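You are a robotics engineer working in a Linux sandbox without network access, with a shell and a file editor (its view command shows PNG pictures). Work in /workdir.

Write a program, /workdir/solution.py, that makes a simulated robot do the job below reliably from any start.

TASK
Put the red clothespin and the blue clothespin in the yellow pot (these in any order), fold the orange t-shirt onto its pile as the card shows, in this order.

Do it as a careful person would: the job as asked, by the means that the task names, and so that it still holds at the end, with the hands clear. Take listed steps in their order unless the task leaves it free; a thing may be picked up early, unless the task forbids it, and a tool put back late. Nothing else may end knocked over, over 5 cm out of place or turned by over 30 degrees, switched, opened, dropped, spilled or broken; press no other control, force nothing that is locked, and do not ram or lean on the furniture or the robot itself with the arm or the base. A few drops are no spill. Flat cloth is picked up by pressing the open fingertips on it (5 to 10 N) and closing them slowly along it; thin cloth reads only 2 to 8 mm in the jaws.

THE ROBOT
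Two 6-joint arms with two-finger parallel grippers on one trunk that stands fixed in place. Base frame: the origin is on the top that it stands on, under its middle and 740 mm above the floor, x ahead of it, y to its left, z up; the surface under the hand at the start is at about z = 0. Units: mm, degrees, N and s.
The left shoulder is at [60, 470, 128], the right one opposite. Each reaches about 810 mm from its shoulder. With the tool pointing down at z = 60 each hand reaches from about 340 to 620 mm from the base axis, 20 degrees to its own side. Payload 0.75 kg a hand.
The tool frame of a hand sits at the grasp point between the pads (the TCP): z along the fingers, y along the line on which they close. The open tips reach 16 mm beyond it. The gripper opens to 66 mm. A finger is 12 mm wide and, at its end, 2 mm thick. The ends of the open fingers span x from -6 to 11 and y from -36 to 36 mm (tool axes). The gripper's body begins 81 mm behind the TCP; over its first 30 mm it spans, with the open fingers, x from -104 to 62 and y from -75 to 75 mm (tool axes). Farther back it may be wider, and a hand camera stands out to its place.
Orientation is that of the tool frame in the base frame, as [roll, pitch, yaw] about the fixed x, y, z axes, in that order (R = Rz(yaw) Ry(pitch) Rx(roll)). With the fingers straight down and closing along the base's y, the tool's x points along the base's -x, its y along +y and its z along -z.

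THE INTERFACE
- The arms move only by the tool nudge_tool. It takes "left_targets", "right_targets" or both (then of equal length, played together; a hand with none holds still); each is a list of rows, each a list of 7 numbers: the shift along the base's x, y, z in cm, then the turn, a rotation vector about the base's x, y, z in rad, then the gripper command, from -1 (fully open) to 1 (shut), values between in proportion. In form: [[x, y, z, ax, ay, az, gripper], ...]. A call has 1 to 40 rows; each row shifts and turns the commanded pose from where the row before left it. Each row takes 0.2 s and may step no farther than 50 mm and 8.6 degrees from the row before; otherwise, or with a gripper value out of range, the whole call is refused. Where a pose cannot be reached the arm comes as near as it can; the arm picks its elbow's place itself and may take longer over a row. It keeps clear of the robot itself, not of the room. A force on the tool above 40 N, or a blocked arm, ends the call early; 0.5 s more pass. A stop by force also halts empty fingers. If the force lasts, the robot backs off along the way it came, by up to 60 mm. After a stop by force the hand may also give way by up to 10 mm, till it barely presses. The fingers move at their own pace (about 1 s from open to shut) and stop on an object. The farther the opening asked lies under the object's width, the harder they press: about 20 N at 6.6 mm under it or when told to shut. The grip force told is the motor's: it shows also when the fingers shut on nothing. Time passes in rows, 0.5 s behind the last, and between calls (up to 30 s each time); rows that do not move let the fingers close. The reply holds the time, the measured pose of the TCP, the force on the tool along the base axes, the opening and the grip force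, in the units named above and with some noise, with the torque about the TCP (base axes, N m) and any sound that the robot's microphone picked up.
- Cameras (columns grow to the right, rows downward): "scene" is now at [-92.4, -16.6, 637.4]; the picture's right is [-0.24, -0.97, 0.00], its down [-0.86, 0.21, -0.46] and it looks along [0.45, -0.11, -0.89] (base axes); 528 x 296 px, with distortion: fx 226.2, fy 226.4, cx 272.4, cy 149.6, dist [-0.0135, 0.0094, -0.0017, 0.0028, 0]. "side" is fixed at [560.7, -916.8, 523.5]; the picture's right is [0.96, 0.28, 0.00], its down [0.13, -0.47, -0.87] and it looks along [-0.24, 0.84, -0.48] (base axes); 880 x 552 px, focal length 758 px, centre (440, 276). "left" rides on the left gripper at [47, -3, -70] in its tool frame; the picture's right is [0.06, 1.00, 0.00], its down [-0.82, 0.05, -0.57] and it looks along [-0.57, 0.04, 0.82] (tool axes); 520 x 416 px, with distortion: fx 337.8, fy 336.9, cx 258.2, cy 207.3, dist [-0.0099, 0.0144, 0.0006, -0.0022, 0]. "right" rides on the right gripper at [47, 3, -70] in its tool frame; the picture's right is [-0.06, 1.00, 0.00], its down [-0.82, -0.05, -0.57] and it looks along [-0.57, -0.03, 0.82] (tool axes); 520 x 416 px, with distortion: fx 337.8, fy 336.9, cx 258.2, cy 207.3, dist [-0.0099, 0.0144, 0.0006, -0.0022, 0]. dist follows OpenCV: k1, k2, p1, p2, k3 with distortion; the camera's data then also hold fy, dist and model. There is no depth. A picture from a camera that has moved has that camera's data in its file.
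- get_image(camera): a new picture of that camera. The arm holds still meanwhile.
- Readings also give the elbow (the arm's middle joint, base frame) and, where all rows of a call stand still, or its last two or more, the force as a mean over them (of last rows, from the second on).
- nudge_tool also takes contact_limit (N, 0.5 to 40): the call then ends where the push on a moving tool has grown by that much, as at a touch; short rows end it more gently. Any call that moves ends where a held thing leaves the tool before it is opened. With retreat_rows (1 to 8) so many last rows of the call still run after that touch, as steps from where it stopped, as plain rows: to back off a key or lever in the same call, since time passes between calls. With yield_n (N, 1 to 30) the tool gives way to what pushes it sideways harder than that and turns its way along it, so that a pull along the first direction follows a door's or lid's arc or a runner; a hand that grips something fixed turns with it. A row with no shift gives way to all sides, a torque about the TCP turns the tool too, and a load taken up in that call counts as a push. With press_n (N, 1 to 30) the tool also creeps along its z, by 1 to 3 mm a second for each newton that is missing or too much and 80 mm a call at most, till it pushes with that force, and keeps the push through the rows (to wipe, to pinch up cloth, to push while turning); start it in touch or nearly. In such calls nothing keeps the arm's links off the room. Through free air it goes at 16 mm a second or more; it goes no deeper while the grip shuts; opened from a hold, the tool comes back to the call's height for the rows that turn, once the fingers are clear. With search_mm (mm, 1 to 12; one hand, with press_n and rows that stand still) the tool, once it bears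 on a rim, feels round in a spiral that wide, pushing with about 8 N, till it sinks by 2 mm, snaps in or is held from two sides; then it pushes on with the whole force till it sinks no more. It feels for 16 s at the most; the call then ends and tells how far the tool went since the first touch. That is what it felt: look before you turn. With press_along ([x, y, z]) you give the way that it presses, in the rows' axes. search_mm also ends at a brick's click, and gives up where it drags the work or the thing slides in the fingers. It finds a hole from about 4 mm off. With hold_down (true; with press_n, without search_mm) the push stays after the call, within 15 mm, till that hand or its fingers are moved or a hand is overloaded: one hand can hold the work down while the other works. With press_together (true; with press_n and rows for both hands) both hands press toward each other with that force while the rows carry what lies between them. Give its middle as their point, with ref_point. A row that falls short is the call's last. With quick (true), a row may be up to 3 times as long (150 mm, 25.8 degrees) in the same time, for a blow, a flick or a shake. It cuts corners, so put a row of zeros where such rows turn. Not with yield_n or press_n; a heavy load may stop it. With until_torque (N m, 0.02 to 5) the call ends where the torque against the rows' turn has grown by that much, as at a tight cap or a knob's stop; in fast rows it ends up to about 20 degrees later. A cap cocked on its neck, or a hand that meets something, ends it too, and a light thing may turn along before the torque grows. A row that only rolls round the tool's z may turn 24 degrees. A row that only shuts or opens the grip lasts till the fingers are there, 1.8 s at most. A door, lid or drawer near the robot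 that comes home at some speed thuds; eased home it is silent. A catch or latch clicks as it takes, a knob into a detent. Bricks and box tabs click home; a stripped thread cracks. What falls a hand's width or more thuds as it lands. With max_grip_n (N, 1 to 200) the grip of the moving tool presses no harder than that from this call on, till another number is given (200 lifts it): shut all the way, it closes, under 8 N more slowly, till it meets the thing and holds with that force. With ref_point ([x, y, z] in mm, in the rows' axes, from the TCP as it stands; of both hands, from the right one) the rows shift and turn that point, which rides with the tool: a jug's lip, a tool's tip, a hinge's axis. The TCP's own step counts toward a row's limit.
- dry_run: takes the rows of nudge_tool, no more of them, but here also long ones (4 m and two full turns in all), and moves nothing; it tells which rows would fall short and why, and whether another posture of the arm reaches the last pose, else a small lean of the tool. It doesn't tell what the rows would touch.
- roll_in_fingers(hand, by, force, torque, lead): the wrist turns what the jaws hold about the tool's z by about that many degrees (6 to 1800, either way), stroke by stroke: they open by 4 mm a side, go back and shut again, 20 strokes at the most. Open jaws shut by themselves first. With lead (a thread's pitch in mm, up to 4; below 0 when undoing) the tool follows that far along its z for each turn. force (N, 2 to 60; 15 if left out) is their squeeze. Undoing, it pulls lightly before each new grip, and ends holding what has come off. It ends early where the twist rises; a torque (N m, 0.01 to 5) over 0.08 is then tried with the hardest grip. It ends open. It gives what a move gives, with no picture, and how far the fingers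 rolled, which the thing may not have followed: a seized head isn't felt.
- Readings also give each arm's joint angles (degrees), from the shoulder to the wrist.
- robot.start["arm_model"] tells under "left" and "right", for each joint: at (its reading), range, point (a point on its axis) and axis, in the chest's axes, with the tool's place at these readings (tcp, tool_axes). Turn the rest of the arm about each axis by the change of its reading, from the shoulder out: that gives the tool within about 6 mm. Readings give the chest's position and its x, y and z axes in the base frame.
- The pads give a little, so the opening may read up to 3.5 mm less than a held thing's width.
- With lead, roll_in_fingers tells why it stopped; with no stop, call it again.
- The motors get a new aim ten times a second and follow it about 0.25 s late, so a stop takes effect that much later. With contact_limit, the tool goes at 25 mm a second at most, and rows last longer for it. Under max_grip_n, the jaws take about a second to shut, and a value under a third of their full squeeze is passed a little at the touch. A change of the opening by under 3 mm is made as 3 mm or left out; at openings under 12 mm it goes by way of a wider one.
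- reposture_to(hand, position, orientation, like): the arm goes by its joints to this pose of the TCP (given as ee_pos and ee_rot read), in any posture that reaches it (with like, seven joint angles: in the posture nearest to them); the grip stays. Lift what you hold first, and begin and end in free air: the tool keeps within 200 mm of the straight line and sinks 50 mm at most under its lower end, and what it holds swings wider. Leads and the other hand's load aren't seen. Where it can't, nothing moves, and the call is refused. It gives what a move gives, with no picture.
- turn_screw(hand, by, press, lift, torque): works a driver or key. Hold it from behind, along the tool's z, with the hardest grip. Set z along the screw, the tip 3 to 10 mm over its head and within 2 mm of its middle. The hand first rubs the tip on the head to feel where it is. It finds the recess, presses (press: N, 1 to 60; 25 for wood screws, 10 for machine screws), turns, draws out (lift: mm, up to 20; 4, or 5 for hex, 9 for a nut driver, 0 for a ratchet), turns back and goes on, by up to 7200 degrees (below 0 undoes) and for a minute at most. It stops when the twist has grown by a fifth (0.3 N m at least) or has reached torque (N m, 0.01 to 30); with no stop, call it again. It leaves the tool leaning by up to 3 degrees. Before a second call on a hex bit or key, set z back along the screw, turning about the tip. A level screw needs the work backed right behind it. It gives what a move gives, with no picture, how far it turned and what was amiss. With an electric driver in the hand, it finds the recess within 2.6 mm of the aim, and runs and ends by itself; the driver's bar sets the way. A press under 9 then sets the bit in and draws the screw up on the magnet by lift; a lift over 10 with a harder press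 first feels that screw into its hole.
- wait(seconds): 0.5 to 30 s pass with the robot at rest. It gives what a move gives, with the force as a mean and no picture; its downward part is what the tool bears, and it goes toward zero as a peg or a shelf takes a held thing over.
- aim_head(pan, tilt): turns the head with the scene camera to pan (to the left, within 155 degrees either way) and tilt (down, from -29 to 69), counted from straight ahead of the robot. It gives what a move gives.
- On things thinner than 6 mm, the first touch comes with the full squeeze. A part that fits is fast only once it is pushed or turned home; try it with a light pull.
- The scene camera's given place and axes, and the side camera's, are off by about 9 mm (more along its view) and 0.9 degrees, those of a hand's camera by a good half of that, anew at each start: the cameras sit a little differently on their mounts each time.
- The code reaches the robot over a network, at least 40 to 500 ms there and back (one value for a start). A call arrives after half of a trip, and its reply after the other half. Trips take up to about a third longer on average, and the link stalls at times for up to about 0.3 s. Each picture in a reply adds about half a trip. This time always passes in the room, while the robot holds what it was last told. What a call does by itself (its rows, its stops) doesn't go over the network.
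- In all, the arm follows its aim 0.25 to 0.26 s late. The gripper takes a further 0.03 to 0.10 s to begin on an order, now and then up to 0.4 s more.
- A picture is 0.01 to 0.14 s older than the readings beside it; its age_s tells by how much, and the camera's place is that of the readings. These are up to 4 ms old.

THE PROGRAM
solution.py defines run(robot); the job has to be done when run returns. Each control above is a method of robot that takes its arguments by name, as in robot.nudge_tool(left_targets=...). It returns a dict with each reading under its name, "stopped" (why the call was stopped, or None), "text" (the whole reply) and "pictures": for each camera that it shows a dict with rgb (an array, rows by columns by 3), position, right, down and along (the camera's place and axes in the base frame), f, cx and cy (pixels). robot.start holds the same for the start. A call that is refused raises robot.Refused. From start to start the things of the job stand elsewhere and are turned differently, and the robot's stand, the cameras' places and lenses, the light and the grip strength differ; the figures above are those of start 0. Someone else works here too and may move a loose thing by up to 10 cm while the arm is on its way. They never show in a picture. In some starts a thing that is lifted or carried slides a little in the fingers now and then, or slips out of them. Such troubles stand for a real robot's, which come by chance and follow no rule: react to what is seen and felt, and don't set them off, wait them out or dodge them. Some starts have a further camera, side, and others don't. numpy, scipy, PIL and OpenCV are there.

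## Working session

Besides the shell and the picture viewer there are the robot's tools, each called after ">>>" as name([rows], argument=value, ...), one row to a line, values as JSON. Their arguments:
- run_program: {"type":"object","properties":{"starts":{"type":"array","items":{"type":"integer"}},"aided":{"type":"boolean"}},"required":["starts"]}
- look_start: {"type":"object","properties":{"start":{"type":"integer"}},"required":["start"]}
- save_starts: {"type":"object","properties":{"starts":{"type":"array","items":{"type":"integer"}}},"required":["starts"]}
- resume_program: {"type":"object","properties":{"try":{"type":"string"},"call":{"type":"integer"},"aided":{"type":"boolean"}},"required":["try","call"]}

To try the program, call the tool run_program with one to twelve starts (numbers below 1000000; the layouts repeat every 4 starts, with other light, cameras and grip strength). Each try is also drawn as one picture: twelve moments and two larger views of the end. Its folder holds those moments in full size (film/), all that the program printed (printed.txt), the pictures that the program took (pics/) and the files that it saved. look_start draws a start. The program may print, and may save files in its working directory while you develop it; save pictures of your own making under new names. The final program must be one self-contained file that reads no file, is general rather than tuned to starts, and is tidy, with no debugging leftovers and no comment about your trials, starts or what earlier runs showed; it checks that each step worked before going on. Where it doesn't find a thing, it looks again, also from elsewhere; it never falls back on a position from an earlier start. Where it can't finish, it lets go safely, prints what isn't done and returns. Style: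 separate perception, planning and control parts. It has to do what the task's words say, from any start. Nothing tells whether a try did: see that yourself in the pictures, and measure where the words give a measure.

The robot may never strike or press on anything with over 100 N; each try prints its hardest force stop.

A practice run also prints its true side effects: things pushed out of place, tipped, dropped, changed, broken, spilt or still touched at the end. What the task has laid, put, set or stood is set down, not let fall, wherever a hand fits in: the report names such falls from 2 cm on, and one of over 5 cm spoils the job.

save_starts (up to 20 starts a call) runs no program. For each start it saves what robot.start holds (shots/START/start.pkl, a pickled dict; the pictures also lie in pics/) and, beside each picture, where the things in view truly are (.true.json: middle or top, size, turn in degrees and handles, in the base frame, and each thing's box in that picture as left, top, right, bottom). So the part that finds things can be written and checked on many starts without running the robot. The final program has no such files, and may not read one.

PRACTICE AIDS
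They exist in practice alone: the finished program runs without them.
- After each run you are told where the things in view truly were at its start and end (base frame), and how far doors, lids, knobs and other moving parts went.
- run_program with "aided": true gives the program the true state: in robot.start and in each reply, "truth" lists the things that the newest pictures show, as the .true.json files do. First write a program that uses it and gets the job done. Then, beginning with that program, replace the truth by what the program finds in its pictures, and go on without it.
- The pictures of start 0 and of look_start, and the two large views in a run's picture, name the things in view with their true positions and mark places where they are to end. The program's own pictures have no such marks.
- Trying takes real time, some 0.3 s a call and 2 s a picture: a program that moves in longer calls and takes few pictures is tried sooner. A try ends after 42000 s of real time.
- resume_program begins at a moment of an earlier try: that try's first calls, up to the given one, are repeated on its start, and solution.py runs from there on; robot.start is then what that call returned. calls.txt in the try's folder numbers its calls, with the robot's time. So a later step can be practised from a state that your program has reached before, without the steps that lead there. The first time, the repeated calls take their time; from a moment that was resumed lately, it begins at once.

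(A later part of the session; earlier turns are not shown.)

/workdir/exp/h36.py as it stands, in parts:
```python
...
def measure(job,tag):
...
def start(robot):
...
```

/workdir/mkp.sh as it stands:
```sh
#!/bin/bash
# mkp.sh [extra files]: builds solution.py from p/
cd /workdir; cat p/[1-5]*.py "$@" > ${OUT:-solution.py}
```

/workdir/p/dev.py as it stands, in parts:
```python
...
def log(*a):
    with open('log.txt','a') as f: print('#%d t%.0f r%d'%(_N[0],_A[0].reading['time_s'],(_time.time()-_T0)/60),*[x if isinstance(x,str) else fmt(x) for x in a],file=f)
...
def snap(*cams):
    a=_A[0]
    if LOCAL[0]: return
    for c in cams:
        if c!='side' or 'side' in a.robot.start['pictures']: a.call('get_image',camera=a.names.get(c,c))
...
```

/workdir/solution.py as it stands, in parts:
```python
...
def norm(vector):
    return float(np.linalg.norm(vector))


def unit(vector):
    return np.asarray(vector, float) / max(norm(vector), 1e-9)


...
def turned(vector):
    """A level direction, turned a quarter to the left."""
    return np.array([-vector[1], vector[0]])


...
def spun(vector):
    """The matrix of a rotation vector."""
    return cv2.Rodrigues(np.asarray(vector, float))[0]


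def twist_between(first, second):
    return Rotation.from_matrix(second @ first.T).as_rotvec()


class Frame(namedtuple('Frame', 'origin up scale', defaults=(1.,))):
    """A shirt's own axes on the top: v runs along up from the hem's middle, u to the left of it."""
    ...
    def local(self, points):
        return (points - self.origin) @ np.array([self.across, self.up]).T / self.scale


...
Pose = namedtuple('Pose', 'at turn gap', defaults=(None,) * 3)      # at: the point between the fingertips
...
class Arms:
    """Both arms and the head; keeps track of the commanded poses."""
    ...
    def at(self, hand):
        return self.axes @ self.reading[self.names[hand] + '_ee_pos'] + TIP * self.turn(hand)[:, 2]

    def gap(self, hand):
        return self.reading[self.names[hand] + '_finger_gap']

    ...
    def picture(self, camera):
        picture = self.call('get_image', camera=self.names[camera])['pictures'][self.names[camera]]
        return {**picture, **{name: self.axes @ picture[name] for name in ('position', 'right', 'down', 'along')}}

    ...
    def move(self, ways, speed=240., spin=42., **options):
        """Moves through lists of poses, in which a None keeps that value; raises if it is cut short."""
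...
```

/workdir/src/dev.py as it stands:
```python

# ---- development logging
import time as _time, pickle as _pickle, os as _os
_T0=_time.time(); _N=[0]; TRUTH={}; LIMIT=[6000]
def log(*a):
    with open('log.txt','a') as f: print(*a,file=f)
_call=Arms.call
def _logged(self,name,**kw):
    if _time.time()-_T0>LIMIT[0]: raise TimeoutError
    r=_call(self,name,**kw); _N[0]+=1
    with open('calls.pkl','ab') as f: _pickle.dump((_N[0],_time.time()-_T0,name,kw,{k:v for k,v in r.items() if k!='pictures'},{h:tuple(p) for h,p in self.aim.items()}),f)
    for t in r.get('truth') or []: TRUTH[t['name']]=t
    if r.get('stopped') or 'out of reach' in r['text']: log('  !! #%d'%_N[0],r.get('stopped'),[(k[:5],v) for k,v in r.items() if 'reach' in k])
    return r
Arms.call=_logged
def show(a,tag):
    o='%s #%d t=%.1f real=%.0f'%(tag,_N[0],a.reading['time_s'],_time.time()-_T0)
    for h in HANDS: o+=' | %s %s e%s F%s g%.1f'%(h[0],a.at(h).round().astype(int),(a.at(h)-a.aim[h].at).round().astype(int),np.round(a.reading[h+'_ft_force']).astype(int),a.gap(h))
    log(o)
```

```bash
cd /workdir
cat > exp/e38.py <<'EOF'
CAMERA=([-1.31,0.83,-3.19],[-0.0039,0.00895,0.00205],526)
def state(tag):
    a=_A[0]; a.picture('scene'); snap('side'); t=TRUTH.get('orange t-shirt')
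    if not t: return
    L,R=a.at('left'),a.at('right'); mid=(L+R)/2; across=unit((L-R)[:2]); f=Frame(mid[:2],-turned(across))
    P=np.array(t['own_corners']+[t['neck']],float); Q=np.c_[f.local(P[:,:2]),P[:,2]]
    log('STATE',tag,'mid',mid,'dz %.0f span %.0f'%(L[2]-R[2],norm(L-R)),'h0',Q[0],'h1',Q[1],'open %.0f'%(Q[1,0]-Q[0,0]),'s2',Q[2],'s3',Q[3],'neck',Q[4],'g %.1f %.1f'%(a.gap('left'),a.gap('right')))
_carry=Arms.carry
def stepwise(a,ways,**k):
    n=len(ways['left'])
    if n>1: state('held')
    for i in range(n):
        goal={h:w[i] for h,w in ways.items()}; old=dict(a.aim); parts=SPLIT(i,n)
        for j in range(1,parts+1):
            p=j/parts
            a.move({h:[Pose(old[h].at+(g.at-old[h].at)*p,spun(twist_between(old[h].turn,g.turn)*p)@old[h].turn)] for h,g in goal.items()},**k)
            if LOOK(i,n): state('%d/%d.%d'%(i,n,j))
Arms.carry=stepwise
first=[True]
def SPLIT(i,n):
    if n==1 and first[0]: first[0]=False; return 3
    return 2 if n>1 and i==n-1 else 1
LOOK=lambda i,n:i not in(3,5)
def experiment(robot):
    job=start(robot); state('laid'); measure(job,'0')
EOF
./mkp.sh p/dev.py exp/m102.py exp/h36.py exp/e38.py; cat tmp/l4.py | head -30; ./py tmp/l4.py 2>&1 | tail; tail -22 $(ls -t loc/*/log.txt | head -1) | cut -c1-200; ls runs/036_start102/pics | grep -c side
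```

```text
# smoke test of an experiment's helper functions
import sys,os; sys.path.insert(0,'/workdir')
import loc,numpy as np
import robot as RB, cloth as C
out='/workdir/loc/2'; r=RB.Robot(2,out=out,aided=True,state=(205,-10,-90,False),noise=0.3); os.chdir(out)
m=loc.load('/workdir/solution.py'); C.J.run=lambda n:None
m.find_fingertips=lambda v,at,R:v.pixels(at); job=m.Job(r); job.get_ready(); sc=job.look(); fr=m.GUESS
m.Arms.holds=lambda s,h,l=0: s.aim[h].gap==0
body=m.drawn(fr.place(np.array([(-88,222),(88,222),(92,420),(-92,420)])))
on=m.drawn(m.Box(np.array([330,149.]),m.compass(-7),220,180).corners())
m.Scene.shirt=lambda *a:body; m.Scene.shirt_on_pile=lambda *a:on; m.Scene.shirt_on_slope=lambda *a:on; C.X[:C.N,2]=-500
m.drawing_misses=lambda *a:dict.fromkeys(m.HANDS,np.zeros(3))
r.start=job.arms.reading; r.start.setdefault('pictures',{}); m.run(r); print(r.t,[w for w in r.warn if 'presses' not in w[1]][:12]); print(open('log.txt').read()[-2500:])
#42 t45 r0 STATE 0/1.2 mid [300,144,139] dz -0 span 124 h0 [65,52,-500] h1 [23,-255,-500] open -43 s2 [-301,-304,-500] s3 [-234,186,-500] neck [-368,-45,-500] g 0.0 0.0
#44 t47 r0 STATE 0/1.3 mid [334,140,118] dz -0 span 124 h0 [65,18,-500] h1 [23,-289,-500] open -43 s2 [-301,-338,-500] s3 [-234,152,-500] neck [-368,-79,-500] g 0.0 0.0
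#47 t49 r0 STATE 0/1.1 mid [397,131,82] dz -0 span 124 h0 [65,-46,-500] h1 [23,-353,-500] open -43 s2 [-301,-402,-500] s3 [-234,88,-500] neck [-368,-143,-500] g 0.0 0.0
#50 t50 r0 STATE 0/1.1 mid [427,127,78] dz 0 span 124 h0 [65,-76,-500] h1 [23,-383,-500] open -43 s2 [-301,-432,-500] s3 [-234,58,-500] neck [-368,-173,-500] g 0.0 0.0
#53 t52 r0 STATE 0/1.1 mid [427,127,68] dz -0 span 124 h0 [65,-76,-500] h1 [22,-383,-500] open -43 s2 [-301,-432,-500] s3 [-234,58,-500] neck [-368,-173,-500] g 0.0 0.0
#54 t52 r0 let go l [435,188,68] e[0,0,0] L44 g0.0 | r [419,66,68] e[0,0,0] L53 g0.0
#57 t57 r0 STATE laid mid [200,0,285] dz -0 span 799 h0 [202,160,-500] h1 [201,-150,-500] open -1 s2 [-113,-242,-500] s3 [-113,253,-500] neck [-214,6,-500] g 66.0 66.0
#58 t57 r0 on pile [23,21,1] box([330,149] -7 222x181) box([320,142] -7 230x193) T[[360,202],[50,201],[-42,-113],[453,-113],[206,-214]] open 1.00 top -500
#58 t57 r0 MEASURE 0 right [-81,-82,-82,-82,-82] left [99,99,99,99,99] faults [23,21,1] 

#16 t21 r0 track [255,205] -87.5 neck [273,-218] T[[360,202],[50,201],[-42,-113],[453,-113],[206,-214]] open 1.00 top -500
#16 t21 r0 pinch {l:G([327,-28] y2 g54) r:G([203,-32] y2 g54)}
#19 t28 r0 pinched True l [327,-28,0] e[0,0,0] L26 g0.0 | r [203,-32,0] e[0,0,0] L26 g0.0
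#20 t28 r0 STATE held mid [265,-30,0] dz -0 span 124 h0 [102,-229,-500] h1 [-207,-238,-500] open -310 s2 [-310,73,-500] s3 [185,89,-500] neck [-65,182,-500] g 0.0 0.0
#22 t30 r0 STATE 0/9.1 mid [266,-55,90] dz -0 span 124 h0 [105,-253,-500] h1 [-205,-265,-500] open -310 s2 [-310,45,-500] s3 [184,66,-500] neck [-67,156,-500] g 0.0 0.0
#24 t31 r0 STATE 1/9.1 mid [268,-90,190] dz -0 span 124 h0 [105,-288,-500] h1 [-205,-300,-500] open -310 s2 [-310,10,-500] s3 [184,31,-500] neck [-67,121,-500] g 0.0 0.0
#26 t33 r0 STATE 2/9.1 mid [268,-90,235] dz 0 span 124 h0 [105,-288,-500] h1 [-205,-300,-500] open -310 s2 [-310,10,-500] s3 [184,31,-500] neck [-67,121,-500] g 0.0 0.0
#29 t36 r0 STATE 4/9.1 mid [208,37,235] dz -0 span 124 h0 [223,-19,-500] h1 [-6,-227,-500] open -230 s2 [-286,-57,-500] s3 [80,276,-500] neck [-170,185,-500] g 0.0 0.0
#32 t39 r0 STATE 6/9.1 mid [148,165,235] dz -0 span 124 h0 [66,205,-500] h1 [23,-102,-500] open -43 s2 [-301,-150,-500] s3 [-234,340,-500] neck [-367,109,-500] g 0.0 0.0
#34 t40 r0 STATE 7/9.1 mid [171,162,237] dz -0 span 124 h0 [65,182,-500] h1 [23,-125,-500] open -43 s2 [-301,-174,-500] s3 [-234,316,-500] neck [-368,85,-500] g 0.0 0.0
#36 t41 r0 STATE 8/9.1 mid [202,158,210] dz -0 span 124 h0 [65,151,-500] h1 [23,-156,-500] open -43 s2 [-301,-205,-500] s3 [-234,285,-500] neck [-368,54,-500] g 0.0 0.0
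#38 t43 r0 STATE 8/9.2 mid [233,153,182] dz -0 span 124 h0 [65,120,-500] h1 [23,-187,-500] open -43 s2 [-301,-236,-500] s3 [-234,254,-500] neck [-368,23,-500] g 0.0 0.0
#40 t44 r0 STATE 0/1.1 mid [266,149,161] dz -0 span 124 h0 [65,86,-500] h1 [23,-221,-500] open -42 s2 [-301,-270,-500] s3 [-235,220,-500] neck [-368,-11,-500] g 0.0 0.0
#42 t45 r0 STATE 0/1.2 mid [300,144,139] dz -0 span 124 h0 [65,52,-500] h1 [23,-255,-500] open -43 s2 [-301,-304,-500] s3 [-234,186,-500] neck [-368,-45,-500] g 0.0 0.0
#44 t47 r0 STATE 0/1.3 mid [334,140,118] dz -0 span 124 h0 [65,18,-500] h1 [23,-289,-500] open -43 s2 [-301,-338,-500] s3 [-234,152,-500] neck [-368,-79,-500] g 0.0 0.0
#47 t49 r0 STATE 0/1.1 mid [397,131,82] dz -0 span 124 h0 [65,-46,-500] h1 [23,-353,-500] open -43 s2 [-301,-402,-500] s3 [-234,88,-500] neck [-368,-143,-500] g 0.0 0.0
#50 t50 r0 STATE 0/1.1 mid [427,127,78] dz 0 span 124 h0 [65,-76,-500] h1 [23,-383,-500] open -43 s2 [-301,-432,-500] s3 [-234,58,-500] neck [-368,-173,-500] g 0.0 0.0
#53 t52 r0 STATE 0/1.1 mid [427,127,68] dz -0 span 124 h0 [65,-76,-500] h1 [22,-383,-500] open -43 s2 [-301,-432,-500] s3 [-234,58,-500] neck [-368,-173,-500] g 0.0 0.0
#54 t52 r0 let go l [435,188,68] e[0,0,0] L44 g0.0 | r [419,66,68] e[0,0,0] L53 g0.0
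#57 t57 r0 STATE laid mid [200,0,285] dz -0 span 799 h0 [202,160,-500] h1 [201,-150,-500] open -1 s2 [-113,-242,-500] s3 [-113,253,-500] neck [-214,6,-500] g 66.0 66.0
#58 t57 r0 on pile [23,21,1] box([330,149] -7 222x181) box([320,142] -7 230x193) T[[360,202],[50,201],[-42,-113],[453,-113],[206,-214]] open 1.00 top -500
#58 t57 r0 MEASURE 0 right [-81,-82,-82,-82,-82] left [99,99,99,99,99] faults [23,21,1] 
0
```

```bash
cd /workdir && ls && cat mkp.sh && wc -l p/*.py
```

```text
__pycache__
cal.py
dv.py
ed.py
exp
fits.py
l2.sh
lab.py
lg.py
loc
loc.py
mk.sh
mkp.sh
mont.py
old
onp.py
p
pics
pin.py
py
rd.py
runs
sds.py
sdz.py
seq.py
sheet.py
shots
shw.py
sim
solution.py
src
start0
ten.py
tmp
#!/bin/bash
# mkp.sh [extra files]: builds solution.py from p/
cd /workdir; cat p/[1-5]*.py "$@" > ${OUT:-solution.py}
  109 p/1geometry.py
  447 p/2perception.py
  478 p/3planning.py
  234 p/4control.py
  382 p/5task.py
   87 p/dev.py
 1737 total
```

```bash
cd /workdir && cat exp/e38.py && cat exp/m102.py && cat exp/h36.py && ls runs | tail -30
```

```text
CAMERA=([-1.31,0.83,-3.19],[-0.0039,0.00895,0.00205],526)
def state(tag):
    a=_A[0]; a.picture('scene'); snap('side'); t=TRUTH.get('orange t-shirt')
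    if not t: return
    L,R=a.at('left'),a.at('right'); mid=(L+R)/2; across=unit((L-R)[:2]); f=Frame(mid[:2],-turned(across))
    P=np.array(t['own_corners']+[t['neck']],float); Q=np.c_[f.local(P[:,:2]),P[:,2]]
    log('STATE',tag,'mid',mid,'dz %.0f span %.0f'%(L[2]-R[2],norm(L-R)),'h0',Q[0],'h1',Q[1],'open %.0f'%(Q[1,0]-Q[0,0]),'s2',Q[2],'s3',Q[3],'neck',Q[4],'g %.1f %.1f'%(a.gap('left'),a.gap('right')))
_carry=Arms.carry
def stepwise(a,ways,**k):
    n=len(ways['left'])
    if n>1: state('held')
    for i in range(n):
        goal={h:w[i] for h,w in ways.items()}; old=dict(a.aim); parts=SPLIT(i,n)
        for j in range(1,parts+1):
            p=j/parts
            a.move({h:[Pose(old[h].at+(g.at-old[h].at)*p,spun(twist_between(old[h].turn,g.turn)*p)@old[h].turn)] for h,g in goal.items()},**k)
            if LOOK(i,n): state('%d/%d.%d'%(i,n,j))
Arms.carry=stepwise
first=[True]
def SPLIT(i,n):
    if n==1 and first[0]: first[0]=False; return 3
    return 2 if n>1 and i==n-1 else 1
LOOK=lambda i,n:i not in(3,5)
def experiment(robot):
    job=start(robot); state('laid'); measure(job,'0')

MARKS=np.array([[-82.1, 143.6], [-80.3, 147.6], [-80.5, 151.4], [-80.7, 155.3], [-80.9, 159.2], [-81.0, 163.2], [-81.2, 167.2], [-79.4, 171.3], [-79.6, 175.1], [-79.8, 179.0], [-80.0, 182.9], [-80.2, 186.7], [-80.4, 190.7], [-80.6, 194.7], [-80.8, 198.6], [-81.0, 202.6], [-81.1, 206.6], [-79.4, 210.6], [-79.6, 214.4], [-79.8, 218.3], [-79.9, 222.2], [-80.1, 226.1], [-80.3, 230.1], [-80.5, 234.0], [-80.7, 237.9], [-80.9, 241.9], [-81.1, 246.0], [-79.3, 249.9], [-79.5, 253.8], [-79.7, 257.7], [-79.9, 261.6], [-80.1, 265.5], [-80.2, 269.4], [-80.4, 273.4], [-80.6, 277.3], [-80.8, 281.2], [-81.0, 285.1], [-81.2, 289.1], [-81.4, 293.0], [-81.6, 296.9], [-81.7, 300.8], [-81.9, 304.7], [-82.1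, 308.5], [-84.3, 312.3], [-84.5, 316.4], [-84.7, 320.4], [-84.8, 324.3], [-85.0, 328.2], [-85.2, 332.2], [-85.4, 336.1], [-85.6, 340.0], [-85.8, 343.9], [-86.0, 347.9], [-86.2, 351.8], [-86.4, 355.7], [-86.5, 359.6], [-86.7, 363.6], [-86.9, 367.5], [-87.1, 371.5], [-87.3, 375.5], [-85.5, 379.5], [-85.7, 383.3], [-85.9, 387.2], [-86.1, 391.2], [-86.3, 395.3], [-84.5, 399.3], [-84.7, 403.3], [-82.8, 407.5], [-80.9, 411.8], [-76.8, 414.1], [-72.9, 416.3], [-69.1, 418.4], [-65.3, 420.6], [-61.5, 422.7], [-57.7, 424.9], [-53.6, 427.1], [-49.3, 427.3], [-45.0, 425.5], [-40.9, 423.7], [-37.0, 421.9], [-33.0, 420.2], [-29.0, 418.4], [-25.1, 418.6], [-21.2, 416.9], [-17.3, 417.1], [-13.4, 417.2], [-9.4, 415.5], [-5.5, 415.7], [-1.5, 415.8], [2.5, 414.1], [6.2, 414.3], [10.0, 414.4], [13.9, 416.6], [17.9, 416.8], [21.8, 417.0], [25.5, 417.1], [29.3, 419.2], [33.1, 421.4], [36.9, 423.5], [40.9, 425.7], [45.0, 426.0], [49.1, 426.2], [53.3, 426.3], [57.7, 422.4], [61.7, 418.7], [65.6, 417.0], [69.5, 415.3], [-76.7, 31.5], [-76.9, 35.4], [-77.1, 39.4], [-77.3, 43.3], [-77.4, 47.2], [-77.6, 51.1], [-77.8, 55.1], [-78.0, 59.0], [-78.2, 62.9], [-78.4, 66.9], [-78.6, 70.8], [-78.8, 74.7], [-78.9, 78.6], [-79.1, 82.6], [-79.3, 86.5], [-79.5, 90.4], [-79.7, 94.3], [-79.9, 98.3], [-80.1, 102.2], [-80.3, 106.1], [-80.5, 110.0], [-80.6, 114.0], [-80.8, 117.9], [-81.0, 121.8], [-81.2, 125.7], [-81.4, 129.7], [-81.6, 133.6], [-81.8, 137.6], [-82.0, 141.6]]); NORMALS=np.array([[-0.99, 0.15], [-1.0, 0.1], [-1.0, -0.0], [-1.0, -0.04], [-1.0, -0.04], [-1.0, 0.0], [-0.99, 0.11], [-0.99, 0.14], [-1.0, 0.04], [-1.0, -0.03], [-1.0, -0.06], [-1.0, -0.09], [-1.0, -0.09], [-1.0, -0.01], [-1.0, 0.02], [-1.0, 0.06], [-0.99, 0.15], [-1.0, 0.1], [-1.0, -0.0], [-1.0, -0.04], [-1.0, -0.05], [-1.0, -0.05], [-1.0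, -0.05], [-1.0, -0.05], [-1.0, -0.03], [-1.0, 0.05], [-0.99, 0.15], [-1.0, 0.1], [-1.0, -0.0], [-1.0, -0.04], [-1.0, -0.05], [-1.0, -0.05], [-1.0, -0.05], [-1.0, -0.05], [-1.0, -0.05], [-1.0, -0.05], [-1.0, -0.05], [-1.0, -0.05], [-1.0, -0.05], [-1.0, -0.05], [-1.0, -0.05], [-1.0, -0.09], [-0.98, -0.19], [-0.97, -0.24], [-0.99, -0.15], [-1.0, -0.07], [-1.0, -0.05], [-1.0, -0.05], [-1.0, -0.05], [-1.0, -0.05], [-1.0, -0.05], [-1.0, -0.05], [-1.0, -0.05], [-1.0, -0.05], [-1.0, -0.05], [-1.0, -0.05], [-1.0, -0.05], [-1.0, -0.03], [-1.0, 0.05], [-0.99, 0.15], [-1.0, 0.1], [-1.0, -0.0], [-1.0, -0.02], [-1.0, 0.05], [-0.99, 0.16], [-0.98, 0.2], [-0.97, 0.25], [-0.92, 0.39], [-0.74, 0.67], [-0.51, 0.86], [-0.46, 0.89], [-0.49, 0.87], [-0.5, 0.86], [-0.53, 0.85], [-0.51, 0.86], [-0.24, 0.97], [0.14, 0.99], [0.42, 0.91], [0.43, 0.9], [0.37, 0.93], [0.3, 0.95], [0.27, 0.96], [0.24, 0.97], [0.13, 0.99], [0.09, 1.0], [0.15, 0.99], [0.12, 0.99], [0.09, 1.0], [0.15, 0.99], [0.08, 1.0], [-0.09, 1.0], [-0.23, 0.97], [-0.2, 0.98], [-0.11, 0.99], [-0.15, 0.99], [-0.31, 0.95], [-0.42, 0.91], [-0.41, 0.91], [-0.42, 0.91], [-0.33, 0.94], [-0.14, 0.99], [0.09, 1.0], [0.37, 0.93], [0.6, 0.8], [0.53, 0.85], [0.43, 0.9], [0.28, 0.96], [-1.0, -0.05], [-1.0, -0.05], [-1.0, -0.05], [-1.0, -0.05], [-1.0, -0.05], [-1.0, -0.05], [-1.0, -0.05], [-1.0, -0.05], [-1.0, -0.05], [-1.0, -0.05], [-1.0, -0.05], [-1.0, -0.05], [-1.0, -0.05], [-1.0, -0.05], [-1.0, -0.05], [-1.0, -0.05], [-1.0, -0.05], [-1.0, -0.05], [-1.0, -0.05], [-1.0, -0.05], [-1.0, -0.05], [-1.0, -0.05], [-1.0, -0.05], [-1.0, -0.05], [-1.0, -0.05], [-1.0, -0.05], [-1.0, -0.04], [-1.0, 0.0], [-0.99, 0.11]]); GUESS=Frame(np.array([265.4, 210.2]),np.array([0.0312, -0.9995]),1.0176)

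# ---- experiment harness: from 035_start102 @143
LIMIT[0]=9000
def measure(job,tag):
    s=job.look(); m=s.shirt_on_pile(); p=job.pile; fr=Frame(p.middle,p.axis); E=np.array([edges_at(m,fr,v=v) for v in (85,45,0,-45,-80)])
    t=TRUTH.get('orange t-shirt'); g=TRUTH.get('folded green t-shirt'); T=''
    if t and g:
        f=Frame(np.array(g['centre'][:2]),compass(g['yaw']-90)); T='corners %s hem %s neck %s top %d'%(fmt(f.local(np.array(t['corners'])[:,:2])),fmt(f.local(np.array(t['own_corners'])[:2,:2])),fmt(f.local(np.array(t['neck'][:2]))),t['top_z'])
    log('MEASURE',tag,'right',E[:,0],'left',E[:,1],'faults',lay_faults(m,p),T)
    a,c=np.mgrid[150:-150:-.9,130:-130:-.9]; Q=p.middle+a[...,None]*p.axis+c[...,None]*turned(p.axis)
    cv2.imwrite('m_%s.png'%tag,np.clip(s.view.sample(s.view.rgb,np.insert(Q,2,58,-1))/s.white*215,0,255).astype(np.uint8)[...,::-1])
    return m
def close_look(job,tag):
    a=job.arms; p=job.pile; inward=turned(p.axis); at=p.middle-45*p.axis-150*inward
    a.move({'right':[stance('right',at,130,heading(inward),25*inward,OPENING)]},spin=60)
    cv2.imwrite('c_%s.png'%tag,np.asarray(a.picture('right')['rgb'])[...,::-1]); a.park(['right'])
def tuck(job,v,u,height,lean,gap,feel=[None]):
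    a=job.arms; p=job.pile; fr=Frame(p.middle,p.axis); inward=fr.across; hand='right'; yaw=yaw_for(hand,fr.place(u,v),p.axis)
    pose=lambda uu,z: stance(hand,fr.place(uu,v),z,yaw,lean*inward,gap)
    a.move({hand:[pose(-150,140),pose(-150,20)]},spin=60); z0=a.feel_top(hand); z=z0+height+SAG*norm(fr.place(u,v)-SHOULDER[hand][:2])
    a.move({hand:[pose(-150,z),pose(-130,z),pose(u,z)]},speed=80); log('tucked',z0,fr.local(a.at(hand)[:2]),hands()); snap('right')
    a.move({hand:[pose(-135,z),pose(-140,150)]},speed=120); a.park([hand])
def start(robot):
    job=Job(robot); a=job.arms; _A[0]=a; a.aim={h:parked(h) for h in HANDS}
    if CAMERA is None:
        job.calibrate(); log('CAMERA',str(job.camera[0].round(2).tolist()),str(Rotation.from_matrix(job.camera[1]).as_rotvec().round(5).tolist()),job.edge)
    else: job.camera=(np.array(CAMERA[0]),spun(CAMERA[1])); job.edge=CAMERA[2]
    marks=object.__new__(Landmarks); marks.marks,marks.normals=MARKS,NORMALS
    frame=marks.track(job.shirt(2,12)[1],GUESS,CHEST_PRINT[1])
    try: job.lay_on_pile(marks,frame)
    except Trouble as e: log('trouble',str(e))
    return job
def run(robot):
    try: experiment(robot)
    except Stop: log('TIME')
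    except Exception:
        import traceback; log('CRASH',traceback.format_exc())
034_start91
034_start92
034_start93
034_start94
034_start95
035_start100
035_start101
035_start102
035_start103
035_start104
035_start105
035_start106
035_start107
035_start96
035_start97
035_start98
035_start99
036_start102
037_start108
037_start109
037_start110
037_start111
037_start112
037_start113
037_start114
037_start115
037_start116
037_start117
037_start118
037_start119
```

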